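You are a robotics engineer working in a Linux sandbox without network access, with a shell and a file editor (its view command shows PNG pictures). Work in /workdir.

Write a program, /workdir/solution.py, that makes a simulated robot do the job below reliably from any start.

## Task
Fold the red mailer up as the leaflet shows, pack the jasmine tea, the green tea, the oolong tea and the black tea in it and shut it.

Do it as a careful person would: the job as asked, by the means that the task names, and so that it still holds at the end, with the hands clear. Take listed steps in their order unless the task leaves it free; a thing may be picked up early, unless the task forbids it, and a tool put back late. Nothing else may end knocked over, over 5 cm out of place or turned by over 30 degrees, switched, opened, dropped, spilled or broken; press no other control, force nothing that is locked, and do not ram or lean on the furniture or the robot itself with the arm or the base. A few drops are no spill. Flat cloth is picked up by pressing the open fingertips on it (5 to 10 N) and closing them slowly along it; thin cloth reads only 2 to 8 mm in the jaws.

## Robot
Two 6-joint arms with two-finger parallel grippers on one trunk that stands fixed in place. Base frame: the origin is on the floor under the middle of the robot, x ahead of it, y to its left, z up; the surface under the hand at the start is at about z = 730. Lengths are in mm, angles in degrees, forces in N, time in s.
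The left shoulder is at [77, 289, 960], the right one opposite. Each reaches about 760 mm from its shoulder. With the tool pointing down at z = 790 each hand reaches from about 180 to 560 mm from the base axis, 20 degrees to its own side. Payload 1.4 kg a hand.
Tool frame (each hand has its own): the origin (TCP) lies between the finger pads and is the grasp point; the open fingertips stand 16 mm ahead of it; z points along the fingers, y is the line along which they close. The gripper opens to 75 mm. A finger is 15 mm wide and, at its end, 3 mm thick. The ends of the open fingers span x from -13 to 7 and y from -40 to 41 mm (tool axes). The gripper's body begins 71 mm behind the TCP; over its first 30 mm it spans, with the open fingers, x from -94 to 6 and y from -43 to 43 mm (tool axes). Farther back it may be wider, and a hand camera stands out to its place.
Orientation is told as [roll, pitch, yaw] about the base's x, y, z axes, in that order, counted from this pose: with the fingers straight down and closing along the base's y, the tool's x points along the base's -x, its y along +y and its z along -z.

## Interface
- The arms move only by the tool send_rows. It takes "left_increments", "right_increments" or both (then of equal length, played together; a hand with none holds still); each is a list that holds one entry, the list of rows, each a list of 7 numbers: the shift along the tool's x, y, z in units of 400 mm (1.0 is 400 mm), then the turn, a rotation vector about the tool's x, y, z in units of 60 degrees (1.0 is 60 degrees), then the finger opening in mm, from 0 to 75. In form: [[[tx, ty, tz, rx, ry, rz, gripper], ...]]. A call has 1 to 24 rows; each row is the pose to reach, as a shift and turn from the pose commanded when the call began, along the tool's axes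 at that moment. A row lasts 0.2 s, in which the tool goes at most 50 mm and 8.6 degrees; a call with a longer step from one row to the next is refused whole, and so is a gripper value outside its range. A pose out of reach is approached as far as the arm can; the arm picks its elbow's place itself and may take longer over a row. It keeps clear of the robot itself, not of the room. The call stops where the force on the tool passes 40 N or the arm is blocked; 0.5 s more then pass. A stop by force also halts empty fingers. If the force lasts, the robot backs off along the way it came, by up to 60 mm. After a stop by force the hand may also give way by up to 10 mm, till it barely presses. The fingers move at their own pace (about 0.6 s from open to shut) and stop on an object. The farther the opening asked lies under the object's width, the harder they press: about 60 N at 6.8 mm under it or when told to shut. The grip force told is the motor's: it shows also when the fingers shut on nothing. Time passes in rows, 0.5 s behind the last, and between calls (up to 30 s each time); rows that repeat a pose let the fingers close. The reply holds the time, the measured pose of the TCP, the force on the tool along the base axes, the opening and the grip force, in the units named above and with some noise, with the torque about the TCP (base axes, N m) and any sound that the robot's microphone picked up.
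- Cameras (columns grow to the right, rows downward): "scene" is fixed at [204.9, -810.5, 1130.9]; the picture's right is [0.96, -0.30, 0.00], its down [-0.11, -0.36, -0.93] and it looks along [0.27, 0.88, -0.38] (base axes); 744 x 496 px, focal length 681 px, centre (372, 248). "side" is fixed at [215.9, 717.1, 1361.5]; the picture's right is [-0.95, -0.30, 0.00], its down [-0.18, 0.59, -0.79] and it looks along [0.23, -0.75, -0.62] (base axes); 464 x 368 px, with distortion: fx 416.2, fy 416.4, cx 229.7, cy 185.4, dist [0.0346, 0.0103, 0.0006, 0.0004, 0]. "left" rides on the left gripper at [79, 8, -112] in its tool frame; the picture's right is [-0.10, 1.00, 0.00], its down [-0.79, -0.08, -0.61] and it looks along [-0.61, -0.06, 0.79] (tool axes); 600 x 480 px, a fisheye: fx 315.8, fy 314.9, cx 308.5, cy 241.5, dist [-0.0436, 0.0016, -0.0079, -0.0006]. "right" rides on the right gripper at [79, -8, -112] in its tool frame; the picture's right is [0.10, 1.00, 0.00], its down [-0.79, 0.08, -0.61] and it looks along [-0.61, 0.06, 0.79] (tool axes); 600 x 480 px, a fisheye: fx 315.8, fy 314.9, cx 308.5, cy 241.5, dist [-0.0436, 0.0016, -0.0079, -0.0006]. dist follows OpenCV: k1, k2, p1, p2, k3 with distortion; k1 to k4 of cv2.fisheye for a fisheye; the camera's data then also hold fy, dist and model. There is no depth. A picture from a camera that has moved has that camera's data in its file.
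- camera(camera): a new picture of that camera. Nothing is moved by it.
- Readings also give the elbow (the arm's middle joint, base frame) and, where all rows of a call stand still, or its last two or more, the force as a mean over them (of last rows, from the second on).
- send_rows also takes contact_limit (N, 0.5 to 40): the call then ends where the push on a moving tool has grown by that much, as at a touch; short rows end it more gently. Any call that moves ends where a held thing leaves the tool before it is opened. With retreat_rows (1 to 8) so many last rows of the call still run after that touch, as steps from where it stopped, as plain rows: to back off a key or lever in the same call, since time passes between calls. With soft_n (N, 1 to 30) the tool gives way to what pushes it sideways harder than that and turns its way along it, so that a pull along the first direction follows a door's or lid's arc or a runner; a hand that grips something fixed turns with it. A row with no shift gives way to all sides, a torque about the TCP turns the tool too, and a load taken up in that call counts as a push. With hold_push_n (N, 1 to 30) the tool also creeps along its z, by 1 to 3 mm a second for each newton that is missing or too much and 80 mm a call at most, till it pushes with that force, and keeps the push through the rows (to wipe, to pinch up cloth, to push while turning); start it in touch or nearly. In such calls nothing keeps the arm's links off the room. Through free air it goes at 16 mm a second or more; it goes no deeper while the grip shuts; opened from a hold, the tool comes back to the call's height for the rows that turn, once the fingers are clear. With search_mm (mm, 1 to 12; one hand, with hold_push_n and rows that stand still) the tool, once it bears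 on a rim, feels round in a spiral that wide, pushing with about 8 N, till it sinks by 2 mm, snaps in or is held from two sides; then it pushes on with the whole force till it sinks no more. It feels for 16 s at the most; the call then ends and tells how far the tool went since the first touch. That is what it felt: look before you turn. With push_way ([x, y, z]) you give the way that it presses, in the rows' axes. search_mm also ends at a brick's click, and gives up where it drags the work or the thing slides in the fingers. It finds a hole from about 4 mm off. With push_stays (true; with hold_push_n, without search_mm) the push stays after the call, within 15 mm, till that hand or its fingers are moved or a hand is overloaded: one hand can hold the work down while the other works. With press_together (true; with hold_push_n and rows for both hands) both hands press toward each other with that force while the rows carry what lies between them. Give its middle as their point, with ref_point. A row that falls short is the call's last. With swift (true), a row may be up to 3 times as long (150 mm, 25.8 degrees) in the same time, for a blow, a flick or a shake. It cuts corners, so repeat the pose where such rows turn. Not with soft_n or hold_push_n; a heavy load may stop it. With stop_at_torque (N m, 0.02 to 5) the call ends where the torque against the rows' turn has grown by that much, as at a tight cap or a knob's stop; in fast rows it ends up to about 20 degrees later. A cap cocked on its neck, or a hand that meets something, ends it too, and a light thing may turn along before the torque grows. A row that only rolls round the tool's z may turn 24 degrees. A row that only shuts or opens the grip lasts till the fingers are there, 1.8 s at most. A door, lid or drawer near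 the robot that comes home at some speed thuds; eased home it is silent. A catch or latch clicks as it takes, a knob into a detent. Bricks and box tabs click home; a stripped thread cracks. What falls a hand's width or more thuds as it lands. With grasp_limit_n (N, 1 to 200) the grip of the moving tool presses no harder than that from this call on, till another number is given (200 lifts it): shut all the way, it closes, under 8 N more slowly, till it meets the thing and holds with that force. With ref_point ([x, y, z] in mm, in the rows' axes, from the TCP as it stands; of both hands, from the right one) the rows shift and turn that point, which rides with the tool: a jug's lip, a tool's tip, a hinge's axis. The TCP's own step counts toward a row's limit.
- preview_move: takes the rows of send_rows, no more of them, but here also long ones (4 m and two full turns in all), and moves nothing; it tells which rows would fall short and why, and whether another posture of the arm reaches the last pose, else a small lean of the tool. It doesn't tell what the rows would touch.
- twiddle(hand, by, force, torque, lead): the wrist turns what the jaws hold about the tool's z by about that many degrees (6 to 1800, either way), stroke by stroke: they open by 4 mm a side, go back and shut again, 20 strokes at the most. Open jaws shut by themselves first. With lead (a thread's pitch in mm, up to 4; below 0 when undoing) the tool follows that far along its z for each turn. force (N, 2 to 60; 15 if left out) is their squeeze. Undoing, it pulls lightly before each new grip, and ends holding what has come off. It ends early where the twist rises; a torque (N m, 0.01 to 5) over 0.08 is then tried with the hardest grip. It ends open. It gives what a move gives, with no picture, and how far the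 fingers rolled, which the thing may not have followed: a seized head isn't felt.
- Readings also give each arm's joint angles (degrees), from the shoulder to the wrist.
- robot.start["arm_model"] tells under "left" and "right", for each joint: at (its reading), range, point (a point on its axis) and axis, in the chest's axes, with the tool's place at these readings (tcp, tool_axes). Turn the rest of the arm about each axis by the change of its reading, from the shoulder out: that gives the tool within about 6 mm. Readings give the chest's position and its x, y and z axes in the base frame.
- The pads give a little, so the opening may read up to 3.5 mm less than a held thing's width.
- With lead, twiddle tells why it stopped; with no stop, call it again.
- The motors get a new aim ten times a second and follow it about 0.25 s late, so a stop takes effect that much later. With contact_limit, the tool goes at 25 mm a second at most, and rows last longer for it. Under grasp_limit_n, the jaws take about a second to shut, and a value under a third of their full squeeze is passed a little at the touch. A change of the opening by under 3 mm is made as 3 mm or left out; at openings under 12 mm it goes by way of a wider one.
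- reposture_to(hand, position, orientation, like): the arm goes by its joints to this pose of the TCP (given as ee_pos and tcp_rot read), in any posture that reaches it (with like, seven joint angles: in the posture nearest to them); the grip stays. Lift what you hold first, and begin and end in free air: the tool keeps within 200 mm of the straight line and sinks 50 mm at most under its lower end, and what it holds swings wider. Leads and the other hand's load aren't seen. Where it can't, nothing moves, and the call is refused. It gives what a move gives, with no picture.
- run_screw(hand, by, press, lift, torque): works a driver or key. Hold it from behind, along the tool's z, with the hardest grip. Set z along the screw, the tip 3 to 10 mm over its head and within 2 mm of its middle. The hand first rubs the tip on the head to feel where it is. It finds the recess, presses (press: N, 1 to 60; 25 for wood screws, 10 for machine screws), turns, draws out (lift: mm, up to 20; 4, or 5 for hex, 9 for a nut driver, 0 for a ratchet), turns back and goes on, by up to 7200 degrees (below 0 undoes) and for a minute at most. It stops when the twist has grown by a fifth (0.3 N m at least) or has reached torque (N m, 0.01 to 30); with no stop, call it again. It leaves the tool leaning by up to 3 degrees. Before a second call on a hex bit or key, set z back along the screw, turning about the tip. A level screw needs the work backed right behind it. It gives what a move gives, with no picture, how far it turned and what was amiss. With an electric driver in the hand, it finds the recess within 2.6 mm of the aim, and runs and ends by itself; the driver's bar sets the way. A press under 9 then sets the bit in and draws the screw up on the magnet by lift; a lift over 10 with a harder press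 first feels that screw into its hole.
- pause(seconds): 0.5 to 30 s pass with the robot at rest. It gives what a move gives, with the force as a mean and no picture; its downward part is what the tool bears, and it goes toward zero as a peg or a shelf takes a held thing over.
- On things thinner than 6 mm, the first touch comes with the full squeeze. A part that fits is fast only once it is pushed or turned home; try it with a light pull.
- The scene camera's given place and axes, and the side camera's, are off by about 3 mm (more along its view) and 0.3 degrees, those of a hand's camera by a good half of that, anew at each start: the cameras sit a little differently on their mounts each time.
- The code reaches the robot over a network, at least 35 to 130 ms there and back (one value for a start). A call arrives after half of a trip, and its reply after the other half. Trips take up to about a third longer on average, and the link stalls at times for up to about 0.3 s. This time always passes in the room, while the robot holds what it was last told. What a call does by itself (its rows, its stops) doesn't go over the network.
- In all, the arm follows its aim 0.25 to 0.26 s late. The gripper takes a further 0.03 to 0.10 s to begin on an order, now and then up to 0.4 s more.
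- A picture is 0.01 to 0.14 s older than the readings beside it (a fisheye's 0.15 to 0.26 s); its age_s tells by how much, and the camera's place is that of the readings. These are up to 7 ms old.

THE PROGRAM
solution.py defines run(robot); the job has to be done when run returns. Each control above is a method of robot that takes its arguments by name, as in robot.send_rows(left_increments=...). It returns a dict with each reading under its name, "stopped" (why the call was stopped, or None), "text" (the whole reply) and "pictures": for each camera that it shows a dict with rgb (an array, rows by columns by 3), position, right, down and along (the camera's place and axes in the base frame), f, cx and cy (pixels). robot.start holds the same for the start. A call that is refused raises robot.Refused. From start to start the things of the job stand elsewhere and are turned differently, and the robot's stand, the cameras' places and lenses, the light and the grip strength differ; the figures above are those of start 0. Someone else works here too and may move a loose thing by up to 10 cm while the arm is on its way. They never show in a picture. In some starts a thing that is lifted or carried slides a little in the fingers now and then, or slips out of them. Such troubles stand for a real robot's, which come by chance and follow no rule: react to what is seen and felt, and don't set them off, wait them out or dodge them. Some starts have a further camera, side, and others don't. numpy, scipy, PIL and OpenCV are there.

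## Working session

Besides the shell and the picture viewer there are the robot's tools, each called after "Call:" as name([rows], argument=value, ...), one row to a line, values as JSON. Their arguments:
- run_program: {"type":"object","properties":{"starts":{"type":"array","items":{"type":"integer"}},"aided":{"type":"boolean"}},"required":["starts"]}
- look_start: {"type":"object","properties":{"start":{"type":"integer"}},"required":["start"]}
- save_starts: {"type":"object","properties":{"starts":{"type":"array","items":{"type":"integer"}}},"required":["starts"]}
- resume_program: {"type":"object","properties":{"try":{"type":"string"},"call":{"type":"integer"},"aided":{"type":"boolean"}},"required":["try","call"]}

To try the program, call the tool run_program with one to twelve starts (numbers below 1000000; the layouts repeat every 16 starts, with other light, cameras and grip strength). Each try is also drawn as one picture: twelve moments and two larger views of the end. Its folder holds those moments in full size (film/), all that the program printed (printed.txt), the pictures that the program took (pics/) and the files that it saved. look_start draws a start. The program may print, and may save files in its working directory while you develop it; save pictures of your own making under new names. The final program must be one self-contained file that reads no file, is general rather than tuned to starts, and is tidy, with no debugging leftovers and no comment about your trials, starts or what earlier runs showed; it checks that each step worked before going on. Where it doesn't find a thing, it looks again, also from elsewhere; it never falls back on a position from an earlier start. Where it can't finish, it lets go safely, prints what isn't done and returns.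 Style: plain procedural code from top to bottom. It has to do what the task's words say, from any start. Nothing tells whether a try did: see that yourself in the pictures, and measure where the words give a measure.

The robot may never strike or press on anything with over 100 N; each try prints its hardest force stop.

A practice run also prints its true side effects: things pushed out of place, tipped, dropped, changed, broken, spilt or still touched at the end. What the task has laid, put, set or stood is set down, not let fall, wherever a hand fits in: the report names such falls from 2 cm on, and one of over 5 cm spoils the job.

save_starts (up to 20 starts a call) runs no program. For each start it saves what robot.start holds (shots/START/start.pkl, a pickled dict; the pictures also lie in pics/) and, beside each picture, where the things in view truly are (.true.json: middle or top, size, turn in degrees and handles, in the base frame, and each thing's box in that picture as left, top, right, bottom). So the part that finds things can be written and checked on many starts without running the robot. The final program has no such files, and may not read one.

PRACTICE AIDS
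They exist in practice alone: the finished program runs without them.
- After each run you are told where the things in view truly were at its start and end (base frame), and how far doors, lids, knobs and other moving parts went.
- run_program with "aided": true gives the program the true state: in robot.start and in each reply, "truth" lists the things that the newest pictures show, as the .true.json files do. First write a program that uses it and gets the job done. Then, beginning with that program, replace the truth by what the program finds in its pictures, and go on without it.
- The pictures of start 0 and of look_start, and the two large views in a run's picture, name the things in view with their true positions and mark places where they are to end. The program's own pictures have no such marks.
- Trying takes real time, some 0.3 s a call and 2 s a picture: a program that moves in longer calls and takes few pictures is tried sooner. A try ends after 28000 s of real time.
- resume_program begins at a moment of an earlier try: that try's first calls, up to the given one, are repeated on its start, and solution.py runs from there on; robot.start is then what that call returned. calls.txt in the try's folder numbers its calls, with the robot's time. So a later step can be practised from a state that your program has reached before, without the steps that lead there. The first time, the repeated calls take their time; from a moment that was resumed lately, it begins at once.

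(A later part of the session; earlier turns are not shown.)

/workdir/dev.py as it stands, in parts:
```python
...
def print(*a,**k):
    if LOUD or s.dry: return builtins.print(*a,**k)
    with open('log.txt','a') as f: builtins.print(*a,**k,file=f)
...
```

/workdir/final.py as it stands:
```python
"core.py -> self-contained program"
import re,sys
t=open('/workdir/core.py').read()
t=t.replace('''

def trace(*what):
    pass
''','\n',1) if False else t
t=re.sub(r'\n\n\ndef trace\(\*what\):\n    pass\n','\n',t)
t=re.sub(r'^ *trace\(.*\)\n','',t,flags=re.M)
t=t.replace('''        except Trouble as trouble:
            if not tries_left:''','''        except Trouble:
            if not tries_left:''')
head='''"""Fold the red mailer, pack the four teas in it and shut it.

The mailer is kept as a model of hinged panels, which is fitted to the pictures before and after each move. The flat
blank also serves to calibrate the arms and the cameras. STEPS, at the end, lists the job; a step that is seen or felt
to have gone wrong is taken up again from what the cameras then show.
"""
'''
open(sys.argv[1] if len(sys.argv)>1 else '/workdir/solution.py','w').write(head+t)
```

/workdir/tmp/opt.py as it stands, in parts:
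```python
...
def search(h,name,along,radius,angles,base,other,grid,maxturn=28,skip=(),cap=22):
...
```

```bash
cd /workdir; cat src/d_see.py; python final.py tmp/fin.py; python -m pyflakes tmp/fin.py 2>&1 | head; awk 'length>140' tmp/fin.py | wc -l; awk 'length>120' tmp/fin.py | wc -l; wc tmp/fin.py
```

```text
# ---------------------------------------------------------------- seeing

def lens(picture, slope):
    """Distance from the picture's centre, in focal lengths, of a ray at this angle from the axis."""
    k = picture.get('dist')
    if picture.get('model') == 'fisheye':
        t = slope ** 2
        return slope * (1 + t * (k[0] + t * (k[1] + t * (k[2] + t * k[3]))))
    r = np.tan(np.minimum(slope, 1.2))
    return r if k is None else r * (1 + r ** 2 * (k[0] + r ** 2 * (k[1] + r ** 2 * k[4])))


def project(picture, camera, points):
    q = (points - camera[:3, 3]) @ camera[:3, :3]
    r = np.hypot(q[..., 0], q[..., 1]) + 1e-9
    scale = lens(picture, np.minimum(np.arctan2(r, q[..., 2]), 1.5)) / r
    return q[..., :2] * scale[..., None] * [picture['f'], picture.get('fy', picture['f'])] + [picture['cx'], picture['cy']]


def sample(image, pixels, outside=0):
    pixels = np.clip(pixels, -50, 2000).astype(np.float32)
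    return cv2.remap(image, pixels[..., 0], pixels[..., 1], cv2.INTER_LINEAR, borderValue=outside)


def in_view(picture, pixels):
    height, width = picture['rgb'].shape[:2]
    inside = (pixels > 6).all(-1) & (pixels < [width - 7, height - 7]).all(-1)
    return inside & ((norm(pixels - [picture['cx'], picture['cy']], axis=-1) < 290) | (picture.get('model') != 'fisheye'))


def hidden(eye, points, balls, margin):
    """Which of the points the balls hide from the eye."""
    ray = points - eye
    length = norm(ray, axis=1)[:, None]
    centre = balls[:, :3] - eye
    along = ray / length @ centre.T
    near = norm(centre, axis=1)
    size = balls[:, 3] * 1.3 + margin + near * .02
    return ((near > size + 25) & (along > 0) & (along < length + balls[:, 3]) & (near ** 2 - along ** 2 < size ** 2)).any(1)


def snap(name, picture=None):
    """A picture with its camera's true pose, its redness, and the balls of the arms that may hide things."""
    picture = picture or call('camera', camera=name)['pictures'][name]
    rgb = picture['rgb'].astype(np.float32)
    red, green = rgb[..., 0], rgb[..., 1]
    camera = tool(name) @ s.arm[name].mount if name in HANDS else s.fixed[name]
    return SimpleNamespace(name=name, picture=picture, camera=camera, rgb=rgb, strength=red - 1.2 * green,
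                           red=np.clip(((red - green) / (red + green + 8) - .2) / .22, 0, 1),
                           balls=np.vstack([part(h) for h in HANDS for part in (balls_now, upper_arm)]))


def runs(eye, rays, folds, panels):
    """How far each ray runs (in lengths of itself) till it meets each of these panels; all in the mailer's frame."""
    origin = (eye - folds[panels, None, :3, 3]) @ folds[panels, :3, :3]
    way = rays @ folds[panels, :3, :3]
    run = (1 - origin[..., 2]) / np.where(np.abs(way[..., 2]) < 1e-9, 1e-9, way[..., 2])
    i, j = (np.clip(origin[..., k] + way[..., k] * run + 450.5, 0, 899).astype(int) for k in (0, 1))
    return np.where((LABEL[i, j] == panels[:, None]) & (run > 0), run, np.inf)


def cast(eye, rays, folds):
    return runs(eye, rays, folds, np.arange(len(folds))).min(0)


def fan(view, box, radius):
    """Rays of a view, some 6 mm apart at the mailer: their origin, direction, redness and colour."""
    picture, eye = view.picture, view.camera[:3, 3]
    middle = apply(box, [20, 0, 50]) - eye
    step = int(np.clip(6.5 * picture['f'] / norm(middle), 3, 9))
    rows, columns = (i[step // 2::step, step // 2::step].ravel() for i in np.indices(view.red.shape))
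    offset = (np.c_[columns, rows] - [picture['cx'], picture['cy']]) / [picture['f'], picture.get('fy', picture['f'])]
    off, slopes = norm(offset, axis=1) + 1e-9, np.linspace(0, 1.2, 60)
    slope = np.interp(off, lens(picture, slopes), slopes)
    rays = np.c_[offset * (np.sin(slope) / off)[:, None], np.cos(slope)] @ view.camera[:3, :3].T
    red = view.red[rows, columns]
    keep = in_view(picture, np.c_[columns, rows]) & (norm(np.cross(rays, middle), axis=1) < radius)
    keep[keep] = (red[keep] > .8) | ~hidden(eye, eye + rays[keep] * (norm(middle) + 100), view.balls, 2)
    colour = np.log(cv2.GaussianBlur(view.rgb, (0, 0), 1)[rows, columns, 0] + 12)
    return np.c_[np.tile(eye, (len(rays), 1)), rays, red, colour][keep]


def scan_mailer(views, box, angles, unsure, span):
    """A coarse search far and wide for the place and crease angles that make the panels cover the red, each in an even shade."""
    fans = [fan(v, box, 290 + span) for v in views]
    data = np.vstack(fans)
    red, shade, every = data[:, 6], data[:, 7], np.arange(len(NAMES))
    source = np.repeat(np.arange(len(views)) * len(NAMES), [len(f) for f in fans])

    def cost(panel, depth):
        on = np.isfinite(depth)
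        group, weight, here = (source + panel)[on], red[on], shade[on]
        trust = weight
        for _ in range(2):
            mean = np.bincount(group, trust * here) / (np.bincount(group, trust) + 1e-9)
            odd = 1 - np.exp(-((here - mean[group]) / .16) ** 2)
            trust = weight * (1.02 - odd)
        return red[~on].sum() + (1 - weight + .5 * weight * odd).sum()

    def hits(place, folds, panels):
        run = runs(apply(inv(place), data[:, :3]), data[:, 3:6] @ place[:3, :3], folds, panels)
        return panels[run.argmin(0)], run.min(0)

    def best_place(starts, steps):
        folds = folded(bent)

        def placed(M):
            return cost(*hits(M, folds, every)) + min(60, np.sum(np.divide(apart(box, M), (5, 2)) ** 2) * 3), M

        least, place = min(map(placed, starts), key=lambda pair: pair[0])
        for step in steps:
            moves = [rigid(g * step * d) for d in (X, Y) for g in (-1, 1)] + [rigid(0, turn(Z, g * step / 3)) for g in (-1, 1)]
            for _ in range(8):
                value, M = min((placed(place @ move) for move in moves), key=lambda pair: pair[0])
                if value >= least:
                    break
                least, place = value, M
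        return place

    bent, shifts = dict(angles), np.arange(-span, span + 1, 40)
    place = best_place([box @ rigid([x, y, 0], turn(Z, yaw)) for x in shifts for y in shifts for yaw in shifts[::3] / 5], (24, 12, 4))
    for name in [*sorted(unsure, key=unsure.get, reverse=True), *(n for n in unsure if unsure[n] > 3)]:
        moving = np.array([k for k, n in enumerate(NAMES) if name in lineage(n)])
        panel, depth = hits(place, folded(bent), np.setdiff1d(every, moving))
        sizes = (4, 8, 13, *range(20, 200, 9)) if unsure[name] > 3 else range(14, 200, 12)
        low, high = -50 if 'ear' in name else -30 if 'wing' in name else -8, 150 if 'inner' in name else 125 if name == 'front' else 106
        changes = np.array([0] + [g * k for k in sizes for g in (-1, 1) if low < angles.get(name, 0) + g * k < high])
        costs = []
        for change in changes:
            own, near = hits(place, folded({**bent, name: angles.get(name, 0) + change}), moving)
            costs.append(cost(np.where(near < depth, own, panel), np.minimum(near, depth)))
        best = np.argmin(costs + np.minimum((changes / unsure[name]) ** 2 * 2, 120 / unsure[name]))
        bent[name] = angles.get(name, 0) + changes[best]
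    return best_place([place], (12, 4)), bent


def rim_in(folds, panel, points):
    return np.einsum('nij,nj->ni', folds[panel, :3, :3], points) + folds[panel, :3, 3]


def visible_rims(view, camera, box, folds):
    """The rim points that this view should show, as outlines against the background or as cut edges before other card."""
    local = inv(box) @ camera
    eye, axes = local[:3, 3], folds[RIM_PANEL, :3, :3]
    place = rim_in(folds, RIM_PANEL, RIM_POINT)
    ray = place - eye
    depth = norm(ray, axis=1)[:, None]
    outward = np.einsum('nij,nj->ni', axes, RIM_NORMAL)
    across = np.cross(ray, np.cross(outward, axes[:, :, 2]))
    across /= norm(across, axis=1)[:, None] + 1e-9
    across *= np.where((across * outward).sum(1) < 0, -1, 1)[:, None] * depth / view.picture['f']
    facing = -(ray * axes[:, :, 2]).sum(1) / depth[:, 0]
    behind = np.minimum(cast(eye, ray + 4 * across, folds), cast(eye, ray + 8 * across, folds))
    seen = (cast(eye, ray, folds) > 1 - 3 / depth[:, 0]) & in_view(view.picture, project(view.picture, local, place))
    seen &= ~hidden(camera[:3, 3], apply(box, place), view.balls, 2)
    outline = seen & np.isinf(behind) & np.isfinite(cast(eye, ray - 4 * across, folds))
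    ridge = seen & ~outline & RIM_CUT & (behind > 1 + 8 / depth[:, 0]) & (-(ray * outward).sum(1) > .4 * depth[:, 0])
    ridge &= depth[:, 0] < 1.1 * view.picture['f']
    k = np.flatnonzero(outline | ridge)
    points = RIM_POINT[k] + (np.sign(facing[k]) * outline[k])[:, None] * Z
    pixels = project(view.picture, local, rim_in(folds, RIM_PANEL[k], points))
    along = project(view.picture, local, place[k] + np.cross(outward, axes[:, :, 2])[k]) - project(view.picture, local, place[k])
    normal = along[:, ::-1] * [1, -1] / (norm(along, axis=1)[:, None] + 1e-9)
    normal *= np.sign(((project(view.picture, local, place[k] + across[k]) - project(view.picture, local, place[k])) * normal).sum(1))[:, None]
    return SimpleNamespace(panel=RIM_PANEL[k], points=points, pixels=pixels, normal=normal, ridge=ridge[k],
                           spacing=np.minimum(1, norm(along, axis=1)))


def match_rims(view, rims, reach):
    """Search up to reach pixels across each rim for where it really is."""
    steps = np.arange(-reach - 3, reach + 3.1, .5)
    across = rims.pixels[:, None] + rims.normal[:, None] * steps[None, :, None]
    red, strength = sample(view.red, across), sample(view.strength, across)
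    inside, outside = strength[:, :-12], strength[:, 12:]
    drop = (strength[:, 4:-8] - strength[:, 8:-4]) / (np.abs(inside) + 10) * red[:, :-12] * (1 - np.minimum(red[:, 10:-2], red[:, 12:]))
    dip = (np.minimum(inside, outside) - strength[:, 6:-6]) / (np.abs(inside + outside) / 2 + 10) * red[:, :-12] * red[:, 12:]
    score = np.where(rims.ridge[:, None], dip, drop)
    best = (score * np.exp(-.5 * (steps[6:-6] / reach) ** 2)).argmax(1)
    rows = np.arange(len(best))
    near = np.clip(best[:, None] + np.arange(-2, 3), 0, score.shape[1] - 1)
    weight = np.maximum(score[rows[:, None], near], 0) ** 2 + 1e-9
    rims.found = score[rows, best] > .14
    rims.target = rims.pixels + rims.normal * ((steps[6:-6][near] * weight).sum(1) / weight.sum(1))[:, None]


def fit_mailer(views, box, angles, place_sd, angle_sd, camera_sd, reaches):
    """Fit the mailer's place, the named crease angles and a small error of each camera to the rims in the pictures."""
    names = list(angle_sd)
    sd = np.r_[place_sd, [angle_sd[n] for n in names], np.tile(np.repeat(camera_sd, 3) * np.repeat([1, np.pi / 180], 3), len(views))]
    shared = 3 + len(names)

    def state(x):
        x = x * sd
        return (rigid([x[0], x[1], 0]) @ box @ rigid([0, 0, 0], turn(Z, x[2])),
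                {**angles, **{n: angles.get(n, 0) + d for n, d in zip(names, x[3:])}},
                [v.camera @ twist(x[shared + 6 * i:shared + 6 * i + 6]) for i, v in enumerate(views)])

    def misses(x):
        place, bent, cameras = state(x)
        folds = folded(bent)
        return np.concatenate([((project(v.picture, inv(place) @ c, rim_in(folds, r.panel, r.points)) - r.target) * r.normal).sum(1)
                               for v, c, r in zip(views, cameras, rims)])

    x = np.zeros(len(sd))
    for reach in reaches:
        place, bent, cameras = state(x)
        rims = [visible_rims(v, c, place, folded(bent)) for v, c in zip(views, cameras)]
        scale = np.concatenate([np.full(len(r.panel), reach if v.name in HANDS else max(3, reach / 2)) for v, r in zip(views, rims)])
        if len(scale) < 10:
            return SimpleNamespace(box=box, angles=angles, cameras=cameras, quality=0, count=0, cov=np.diag(sd ** 2), sd=angle_sd, agree={})
        for v, r in zip(views, rims):
            r.found, r.target = np.zeros(0, bool), np.zeros((0, 2))
            if len(r.panel):
                match_rims(v, r, reach if v.name in HANDS else max(3, reach // 2))
        found, spacing, panel = (np.concatenate([getattr(r, key) for r in rims]) for key in ('found', 'spacing', 'panel'))
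        e = misses(x)
        J = np.stack([(misses(x + d) - e) / 1e-3 for d in np.eye(len(x)) * 1e-3], 1)
        change = np.zeros(len(x))
        for _ in range(6):
            left = e + J @ change
            weight = found * spacing / ((scale / 3) ** 2 + left ** 2) / 2
            H = J.T @ (J * weight[:, None]) + np.eye(len(x))
            change = -np.linalg.solve(H, J.T @ (weight * e) + x)
        x = x + change
    place, bent, cameras = state(x)
    good = found & (np.abs(misses(x)) < 2)
    cov = inv(H) * np.outer(sd, sd)
    return SimpleNamespace(box=place, angles=bent, cameras=cameras, quality=good.mean(), count=good.sum(), cov=cov,
                           sd={n: cov[3 + i, 3 + i] ** .5 for i, n in enumerate(names)},
                           agree={n: (good[panel == k].sum(), (panel == k).sum()) for k, n in enumerate(NAMES)})


def top_view(view, image, corner, shape, step):
    """An image of a view laid out on a level grid that begins at corner; NaN where the view does not show it."""
    grid = corner + step * np.stack([*np.indices(shape), np.zeros(shape)], -1)
    pixels = project(view.picture, view.camera, grid)
    out = sample(image, pixels)
    coarse = grid[::3, ::3]
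    covered = hidden(view.camera[:3, 3], coarse.reshape(-1, 3), view.balls, 4).reshape(coarse.shape[:2])
    out[~in_view(view.picture, pixels) | covered.repeat(3, 0).repeat(3, 1)[:shape[0], :shape[1]]] = np.nan
    return out


def find_blank(views):
    """The place of the flat blank that explains most of the red in the views, and the share of it that is seen."""
    votes = np.array([top_view(v, v.red * 2 - 1, (0, -720, s.table), (240, 360), 4) for v in views])
    votes = (np.nansum(votes, 0) / np.maximum(1, np.isfinite(votes).sum(0))).astype(np.float32)
    shape = (LABEL < 255) - .7 * ((LABEL == 255) & (FAR.min(0) < 24))
    best = (-1, None)
    for angle in range(0, 360, 4):
        offsets = np.stack(np.meshgrid(*[np.arange(-80, 81.) * 4] * 2, indexing='ij'), -1) @ turn(Z, angle)[:2, :2]
        i = np.clip(offsets + 450.5, 0, 899).astype(int)
        score = cv2.filter2D(votes, -1, shape[i[..., 0], i[..., 1]].astype(np.float32), borderType=cv2.BORDER_CONSTANT)[45:165]
        row, column = np.unravel_index(score.argmax(), score.shape)
        if score.max() > best[0]:
            best = (score.max(), on_table((row + 45) * 4, column * 4 - 720, angle))
    return best[1], best[0] * 16 / np.abs(shape).sum()


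def tint(rgb):
    """Red and blue against green, and brightness, as logarithms."""
    r, g, b = np.moveaxis(np.log(rgb + 6), -1, 0)
    return np.stack([r - g, b - g, g], -1)


def tea_likeness(view, name, inside):
    """For each pixel, how much it looks like the top of that tea, how much like the table, and 1.
    The black tea is told from a deep shadow by its light print. Inside the box the light is redder and there is no table."""
    rgb = cv2.GaussianBlur(view.rgb, (0, 0), .8)
    plain = colour = tint(rgb)
    wood = top_view(view, colour, (250, -320, s.table), (55, 100), 8).reshape(-1, 3)
    wood = wood[(wood[:, 0] - wood[:, 1] > .2) & (wood[:, 0] > 0) & (wood[:, 0] < .45) & (wood[:, 2] > 3.9)]
    wood = (np.median(wood, 0) if len(wood) > 30 else (.17, -.31, 4.8)) + inside * np.array([.06, -.05, -.1])

    def like(image, mean, spread):
        return np.exp(-.5 * (((np.maximum(image - wood, -1.3) - mean) / spread) ** 2).sum(-1))

    printed = 1
    if name == 'black tea':
        size = int(5 * view.picture['f'] / (view.camera[2, 3] - s.table)) + 1
        plain = tint(cv2.morphologyEx(rgb, cv2.MORPH_OPEN, np.ones((size, size))))
        printed = np.clip(cv2.GaussianBlur(colour[..., 2] - plain[..., 2], (0, 0), size * .6) / .06, .15, 1)
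    tea, table = like(plain, *TEA_TINT[name]), like(plain, *TABLE_TINT) * (not inside)
    ground = np.minimum(1, 2 * like(colour, (.03, -.04, -.15), (.06, .09, .55))) * (not inside)
    return np.dstack([printed * tea / (tea + table + .04), ground, np.ones_like(tea)]).astype(np.float32)


def match_tea(name, views, middle, span, step, yaws):
    """The best place for a tea within span of middle (a point under it), and how well it fits there, from 0 to 1:
    its top is to look like the tea, its sides unlike the table, and a ring round it unlike the tea, outside the box like the table."""
    pad, half, inside = int(90 / step), np.array(span) // step, in_box(rigid(middle))
    corner = middle + [*(-(pad + half) * step), TEA[2]]
    maps = [cv2.split(np.nan_to_num(top_view(v, tea_likeness(v, name, inside), corner, 2 * (pad + half) + 1, step))) for v in views]
    best = (-9, None)
    for yaw in yaws:
        outline = (TEA[:2] / 2 * [(1, 1), (-1, 1), (-1, -1), (1, -1)]) @ turn(Z, yaw)[:2, :2].T
        sums = 0
        for view, (tea, ground, seen) in zip(views, maps):
            toward = view.camera[:3, 3] - middle
            top, whole = np.zeros((2, 2 * pad + 1, 2 * pad + 1), np.uint8)
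            for mask, points in ((top, outline), (whole, np.vstack([outline, outline + toward[:2] * TEA[2] / toward[2]]))):
                cv2.fillConvexPoly(mask, cv2.convexHull(np.int32((points[:, ::-1] / step + pad) * 16)), 1, shift=4)
            ring = (cv2.distanceTransform(1 - whole, cv2.DIST_L2, 3) * step < 13) & (whole == 0)
            top, sides, ring = top / top.sum(), (whole > top) / max(top.sum(), (whole > top).sum()), ring / ring.sum()
            sums = sums + np.array([cv2.matchTemplate(image, np.float32(mask), cv2.TM_CCORR) for image, mask in (
                (tea, top), (seen, top), (ground * (1 - tea), sides), (tea, ring), (ground, ring), (seen, ring))])
        on_top, top_seen, bare, in_ring, ground, ring_seen = sums
        score = (on_top - .7 * np.maximum(bare - .14 * top_seen, 0)) / (top_seen + .15) - in_ring / (ring_seen + .05)
        if not inside:
            score *= np.minimum(1, .3 + 1.1 * ground / (ring_seen + .1))
        i = np.unravel_index(score.argmax(), score.shape)
        if score[i] > best[0]:
            best = (score[i], rigid(middle + step * np.array([*(i - half), 0]), turn(Z, yaw)))
    return best[1], best[0]


def find_tea(name, views, middle, span):
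    place, _ = match_tea(name, views, np.array(middle, float), span, 4, range(0, 180, 15))
    return match_tea(name, views, place[:3, 3], (12, 12), 1, heading(place) + np.arange(-16, 17, 2))


def sight(name):
    """Measure where a camera is over the flat blank, for the calibration."""
    view = snap(name)
    known = sum(seen[0] == name for seen in s.sightings) > 1 or name not in HANDS
    fit = fit_mailer([view], s.box, {}, (.01, .01, .01), {}, (10, 4), (16, 10, 6, 4, 3) if known else (44, 36, 28, 20, 14, 10, 6, 4, 3))
    if fit.quality < .7 or fit.count < 70:
        return False
    noise = np.diag(np.repeat([.6, .003], 3) ** 2) + fit.cov[3:, 3:]
    s.sightings.append((name, s.arm[name].q if name in HANDS else camera_pose(view.picture), inv(s.box) @ fit.cameras[0],
                        inv(np.linalg.cholesky(noise))))
    return True


def calibrate():
    """Joint offsets, base and camera mount of each arm, the fixed cameras and the blank's place, from all sightings."""
    sd = np.r_[[.035] * 6, [2] * 3, [.007] * 3, [1.5] * 3, [.003] * 3]

    def model(h, x):
        a, x = s.arm[h], x * sd
        foot = rigid(a.read.points[0])
        return corrected(a.read, x[:6], foot @ twist(x[6:12]) @ inv(foot)), a.told_mount @ twist(x[12:])

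    def place(x):
        return rigid(x[36:39]) @ s.box @ rigid([0, 0, 0], turn(Z, x[39]))

    def errors(x):
        models = {L: model(L, x[:18]), R: model(R, x[18:36])}
        out = [x[:36], x[36:] / 20]
        for name, where, seen, whiten in s.sightings:
            told = forward(models[name][0], where)[0] @ models[name][1] if name in HANDS else where
            D = inv(place(x) @ seen) @ told
            e = np.r_[D[:3, 3], rotvec(D)]
            out.append(whiten @ e if name in HANDS else e / [4, 4, 8, .007, .007, .007])
        return np.concatenate(out)

    x = least_squares(errors, np.zeros(40), loss='soft_l1', f_scale=2, ftol=1e-4).x
    s.box = place(x)
    s.table = s.box[2, 3]
    for h, part in zip(HANDS, (x[:18], x[18:36])):
        a = s.arm[h]
        a.true, a.mount = model(h, part)
        a.aim = forward(a.true, a.aim_q)[0]
    for name, _, seen, _ in s.sightings:
        if name not in HANDS:
            s.fixed[name] = s.box @ seen
    return np.abs(errors(x)[40:]).max()

python3.13: No module named pyflakes
5
70
 2004 13081 92484 tmp/fin.py
```

```bash
cd /workdir; for r in runs/117_* runs/121_* runs/132_*; do python - $r <<'E'
import sys,re
r=sys.argv[1]
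try: t=open(r+'/log.txt').read().split('\n')
except: sys.exit()
step=''
for l in t:
    if l.startswith('##'): step=l[3:30]
    m=re.match(r'close (\w+) tea \[.*?\] -?\d+ ([\d.]+) (\d+)',l)
    if m and int(m[3])>15: print(r[5:],step,l[:60])
    m=re.match(r'  sv \d+ .* moved (\d+) (\d+)',l)
    if m and int(m[1])>30: print(r[5:],step,l[:70])
    if 'has lost' in l or 'thud' in l.lower(): print(r[5:],step,l[:110])
E
done | head -70
cat > tmp/unused.py <<'E'
import ast,sys,re
t=open(sys.argv[1]).read(); T=ast.parse(t)
for f in ast.walk(T):
    if isinstance(f,ast.FunctionDef):
        st={n.id for n in ast.walk(f) if isinstance(n,ast.Name) and isinstance(n.ctx,ast.Store)}|{a.arg for a in f.args.args}
        ld={n.id for n in ast.walk(f) if isinstance(n,ast.Name) and isinstance(n.ctx,ast.Load)}
        if st-ld-{'_'}: print(f.name,st-ld-{'_'})
names=[n.name for n in T.body if isinstance(n,ast.FunctionDef)]+[x.id for n in T.body if isinstance(n,ast.Assign) for x in ast.walk(n) if isinstance(x,ast.Name) and isinstance(x.ctx,ast.Store)]
for n in names:
    if len(re.findall(r'\b%s\b'%n,t))<2: print('unused',n)
for k in set(re.findall(r'\b(\w+)=',t)):
    if not re.search(r'[.\'( ]%s\b(?!=)'%k,t): print('kw',k)
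E
python tmp/unused.py tmp/fin.py; awk 'length>132 {print FILENAME":"FNR": "length}' src/*.py | wc -l
```

```text
117_start28 raise_back call 152 t 242.8 TROUBLE the left hand has lost the left wing [('raise_back', 1584), ('regrip', 1223)] T 416 -13 20 5 li=57 lw=
117_start34 pack jasmine tea call 503 t close jasmine tea [556.4 316.6] 94 0.58 16 T 408 -2 1  rfe=9
117_start35 raise_back call 151 t 224.5 TROUBLE the left hand has lost the left wing [('raise_back', 1584), ('regrip', 1223)] T 411 -14 19  ri=58 li=5
117_start36 pack jasmine tea call 497 t close jasmine tea [538. 317.] 92 0.60 21 T 397 -5 0  lo=90 l
117_start36 pack jasmine tea call 497 t close jasmine tea [428.6  27. ] 87 0.56 22 T 402 -5 -1 4 lt=
117_start37 raise_back call 157 t 238.3 TROUBLE the left hand has lost the left wing [('raise_back', 1584), ('regrip', 1223)] T 397 -16 19  rfe=1 li=5
117_start37 raise_back call 157 t 238.3 TROUBLE the left hand has lost the left wing [('raise_back', 1584), ('regrip', 1223)] T 397 -19 19 2 rfe=2 ro=
117_start37 raise_back call 157 t 238.3 TROUBLE the left hand has lost the left wing [('raise_back', 1584), ('regrip', 1223)] T 400 -18 18  rfe=1 li=5
121_start40 pack oolong tea call 585 t  close oolong tea [429.   29.7] 88 0.75 17 T 404 1 -1 3 rt=87
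121_start42 raise_back call 140 t 207.0 TROUBLE the left hand has lost the left wing [('raise_back', 1612), ('regrip', 1230)] T 406 -16 18  rfe=1 ri=5
121_start42 raise_back call 140 t 207.0 TROUBLE the left hand has lost the left wing [('raise_back', 1612), ('regrip', 1230)] T 402 -14 17  rfe=1 ri=5
121_start43 raise_back call 164 t 259.5 TROUBLE the left hand has lost the left wing [('raise_back', 1612), ('regrip', 1230)] T 417 -13 18  li=58 rfe=
121_start44 raise_back call 152 t 234.3 TROUBLE the left hand has lost the left wing [('raise_back', 1612), ('regrip', 1230)] T 417 -13 20 2 rfe=2 lw=
121_start45 raise_back call 177 t 274.6 TROUBLE the left hand has lost the left wing [('raise_back', 1612), ('regrip', 1230)] T 393 -14 18  ri=59 rfe=
121_start45 raise_back call 177 t 274.6 TROUBLE the left hand has lost the left wing [('raise_back', 1612), ('regrip', 1230)] T 387 -18 19  ri=60 rfe=
121_start45 raise_back call 177 t 274.6 TROUBLE the left hand has lost the left wing [('raise_back', 1612), ('regrip', 1230)] T 394 -16 17 1 ri=58 ro=
121_start47 pack jasmine tea call 534 t close jasmine tea [356. 200.] 90 0.62 20 T 398 -18 -2  lfe=9
121_start50 raise_back call 156 t 247.0 TROUBLE the left hand has lost the left wing [('raise_back', 1612), ('regrip', 1230)] T 403 -10 20 2 rfe=2 ro=
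132_start52 pack oolong tea call 595 t  close oolong tea [406.  292.2] 96 0.75 63 T 398 -2 0  ri=91 
132_start60 make_room call 36 t 57.3 re close oolong tea [586. 352.] 26 0.75 104 T 406 -111 13  
find_and_calibrate {'worst'}
curl_side {'score'}
kw borderValue
kw default
kw indexing
kw f_scale
kw orientation
kw seconds
kw push_way
kw reverse
kw borderType
kw grasp_limit_n
kw loss
kw ftol
kw agree
21
```

```bash
cd /workdir; awk 'length>130 {print FILENAME":"FNR": "$0}' src/*.py; grep -n "\.sd\b\|\.agree\|\.count\b\|\.cov\b" src/*.py dev.py
```

```text
src/c_arm.py:230:     over where they are not meant to hold anything, and so is its stop for a blocked arm at the end of its way or of a wanted press."""
src/c_arm.py:243:             arguments[h + '_increments'] = [[[*(D[:3, 3] / 400).tolist(), *(np.degrees(rotvec(D)) / 60).tolist(), float(np.clip(gap, 0, 75))]
src/d_see.py:122:     place = best_place([box @ rigid([x, y, 0], turn(Z, yaw)) for x in shifts for y in shifts for yaw in shifts[::3] / 5], (24, 12, 4))
src/d_see.py:127:         low, high = -50 if 'ear' in name else -30 if 'wing' in name else -8, 150 if 'inner' in name else 125 if name == 'front' else 106
src/d_see.py:165:     normal *= np.sign(((project(view.picture, local, place[k] + across[k]) - project(view.picture, local, place[k])) * normal).sum(1))[:, None]
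src/d_see.py:176:     drop = (strength[:, 4:-8] - strength[:, 8:-4]) / (np.abs(inside) + 10) * red[:, :-12] * (1 - np.minimum(red[:, 10:-2], red[:, 12:]))
src/d_see.py:190:     sd = np.r_[place_sd, [angle_sd[n] for n in names], np.tile(np.repeat(camera_sd, 3) * np.repeat([1, np.pi / 180], 3), len(views))]
src/d_see.py:202:         return np.concatenate([((project(v.picture, inv(place) @ c, rim_in(folds, r.panel, r.points)) - r.target) * r.normal).sum(1)
src/d_see.py:209:         scale = np.concatenate([np.full(len(r.panel), reach if v.name in HANDS else max(3, reach / 2)) for v, r in zip(views, rims)])
src/d_see.py:211:             return SimpleNamespace(box=box, angles=angles, cameras=cameras, quality=0, count=0, cov=np.diag(sd ** 2), sd=angle_sd, agree={})
src/d_see.py:291:     its top is to look like the tea, its sides unlike the table, and a ring round it unlike the tea, outside the box like the table."""
src/d_see.py:294:     maps = [cv2.split(np.nan_to_num(top_view(v, tea_likeness(v, name, inside), corner, 2 * (pad + half) + 1, step))) for v in views]
src/d_see.py:327:     fit = fit_mailer([view], s.box, {}, (.01, .01, .01), {}, (10, 4), (16, 10, 6, 4, 3) if known else (44, 36, 28, 20, 14, 10, 6, 4, 3))
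src/e_job.py:43:     fast |= {n for a in s.arm.values() if a.holds and a.holds[0] in PANELS for n in lineage(a.holds[0]) if 'inner' in n or 'outer' in n}
src/f_steps.py:79:         unhandy = abs(pitch - pitches[0]) / 15 + (lean / 7) ** 2 + 2 * (SIDE[h] * place[1, 3] < 0) + 9 * s.missed.count((name, h, pitch))
src/f_steps.py:164:     uses = [(dragged(first, t), blank + [left if s.first == L else right]) for t in np.linspace(0, 1, 15)] + [(first, [left, right]), (second, blank + [wing])]
src/f_steps.py:183:     s.first = max(HANDS, key=lambda side: min(plan_lift(side)[0], plan_drag(side, station(40, 6, s.work_x))[0] / 4) + 3 * SIDE[side])
src/f_steps.py:200:                     goals.append((goal, norm((goal - place)[:2, 3]) / 100 + max(0, 20 - clearance(goal @ rigid(0, turn(Z, 90)))) / 2 + crowding(name, goal)))
src/f_steps.py:283:         return ease(h, [M] if gap == 5 else [backed(rigid(dragged(goal, t)[:3, 1] * g * 36 * (angle < 50)) @ M, 40 * (angle > 50), 20)], gap)
src/f_steps.py:516:     fold(L, 'left back ear', 87, 36, [(-22, -90, 45, 30), (30, -90, 45, 30), (90, -45, 40, 35), (168, -10, 50, 20), (110, -45, 42, 30)], 78)
src/f_steps.py:523:     fold(R, 'right back ear', 87, 36, [(-20, -90, 45, 10), (35, -75, 45, 10), (90, -52, 44, 32), (112, -45, 45, 32), (70, -60, 45, 25)], 48)
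src/f_steps.py:551:     front, back = (at(apply(carried('lid', {'back': 90, 'lid': lid}), [200, SIDE[h] * 65, 2]), aimed(h, -50, 60, -60)) for lid in (26, -30))
src/f_steps.py:642:     take(L, 'front', inv(carried('front', s.angles)) @ at([-55, 45, 40], pointing(-90, 40, -90), frame=np.eye(4)), {}, (-8, 18, 32), 24)
src/g_run.py:37:         for position, rot in (([400, SIDE[h] * 210, 930], attitude(h, 0, 20, 35)), ([320, SIDE[h] * 90, 930], attitude(h, 20, 5))):
src/c_arm.py:172:    s.heard += reply['text'].lower().count('click')
src/d_see.py:328:    if fit.quality < .7 or fit.count < 70:
src/d_see.py:330:    noise = np.diag(np.repeat([.6, .003], 3) ** 2) + fit.cov[3:, 3:]
src/f_steps.py:79:        unhandy = abs(pitch - pitches[0]) / 15 + (lean / 7) ** 2 + 2 * (SIDE[h] * place[1, 3] < 0) + 9 * s.missed.count((name, h, pitch))
```

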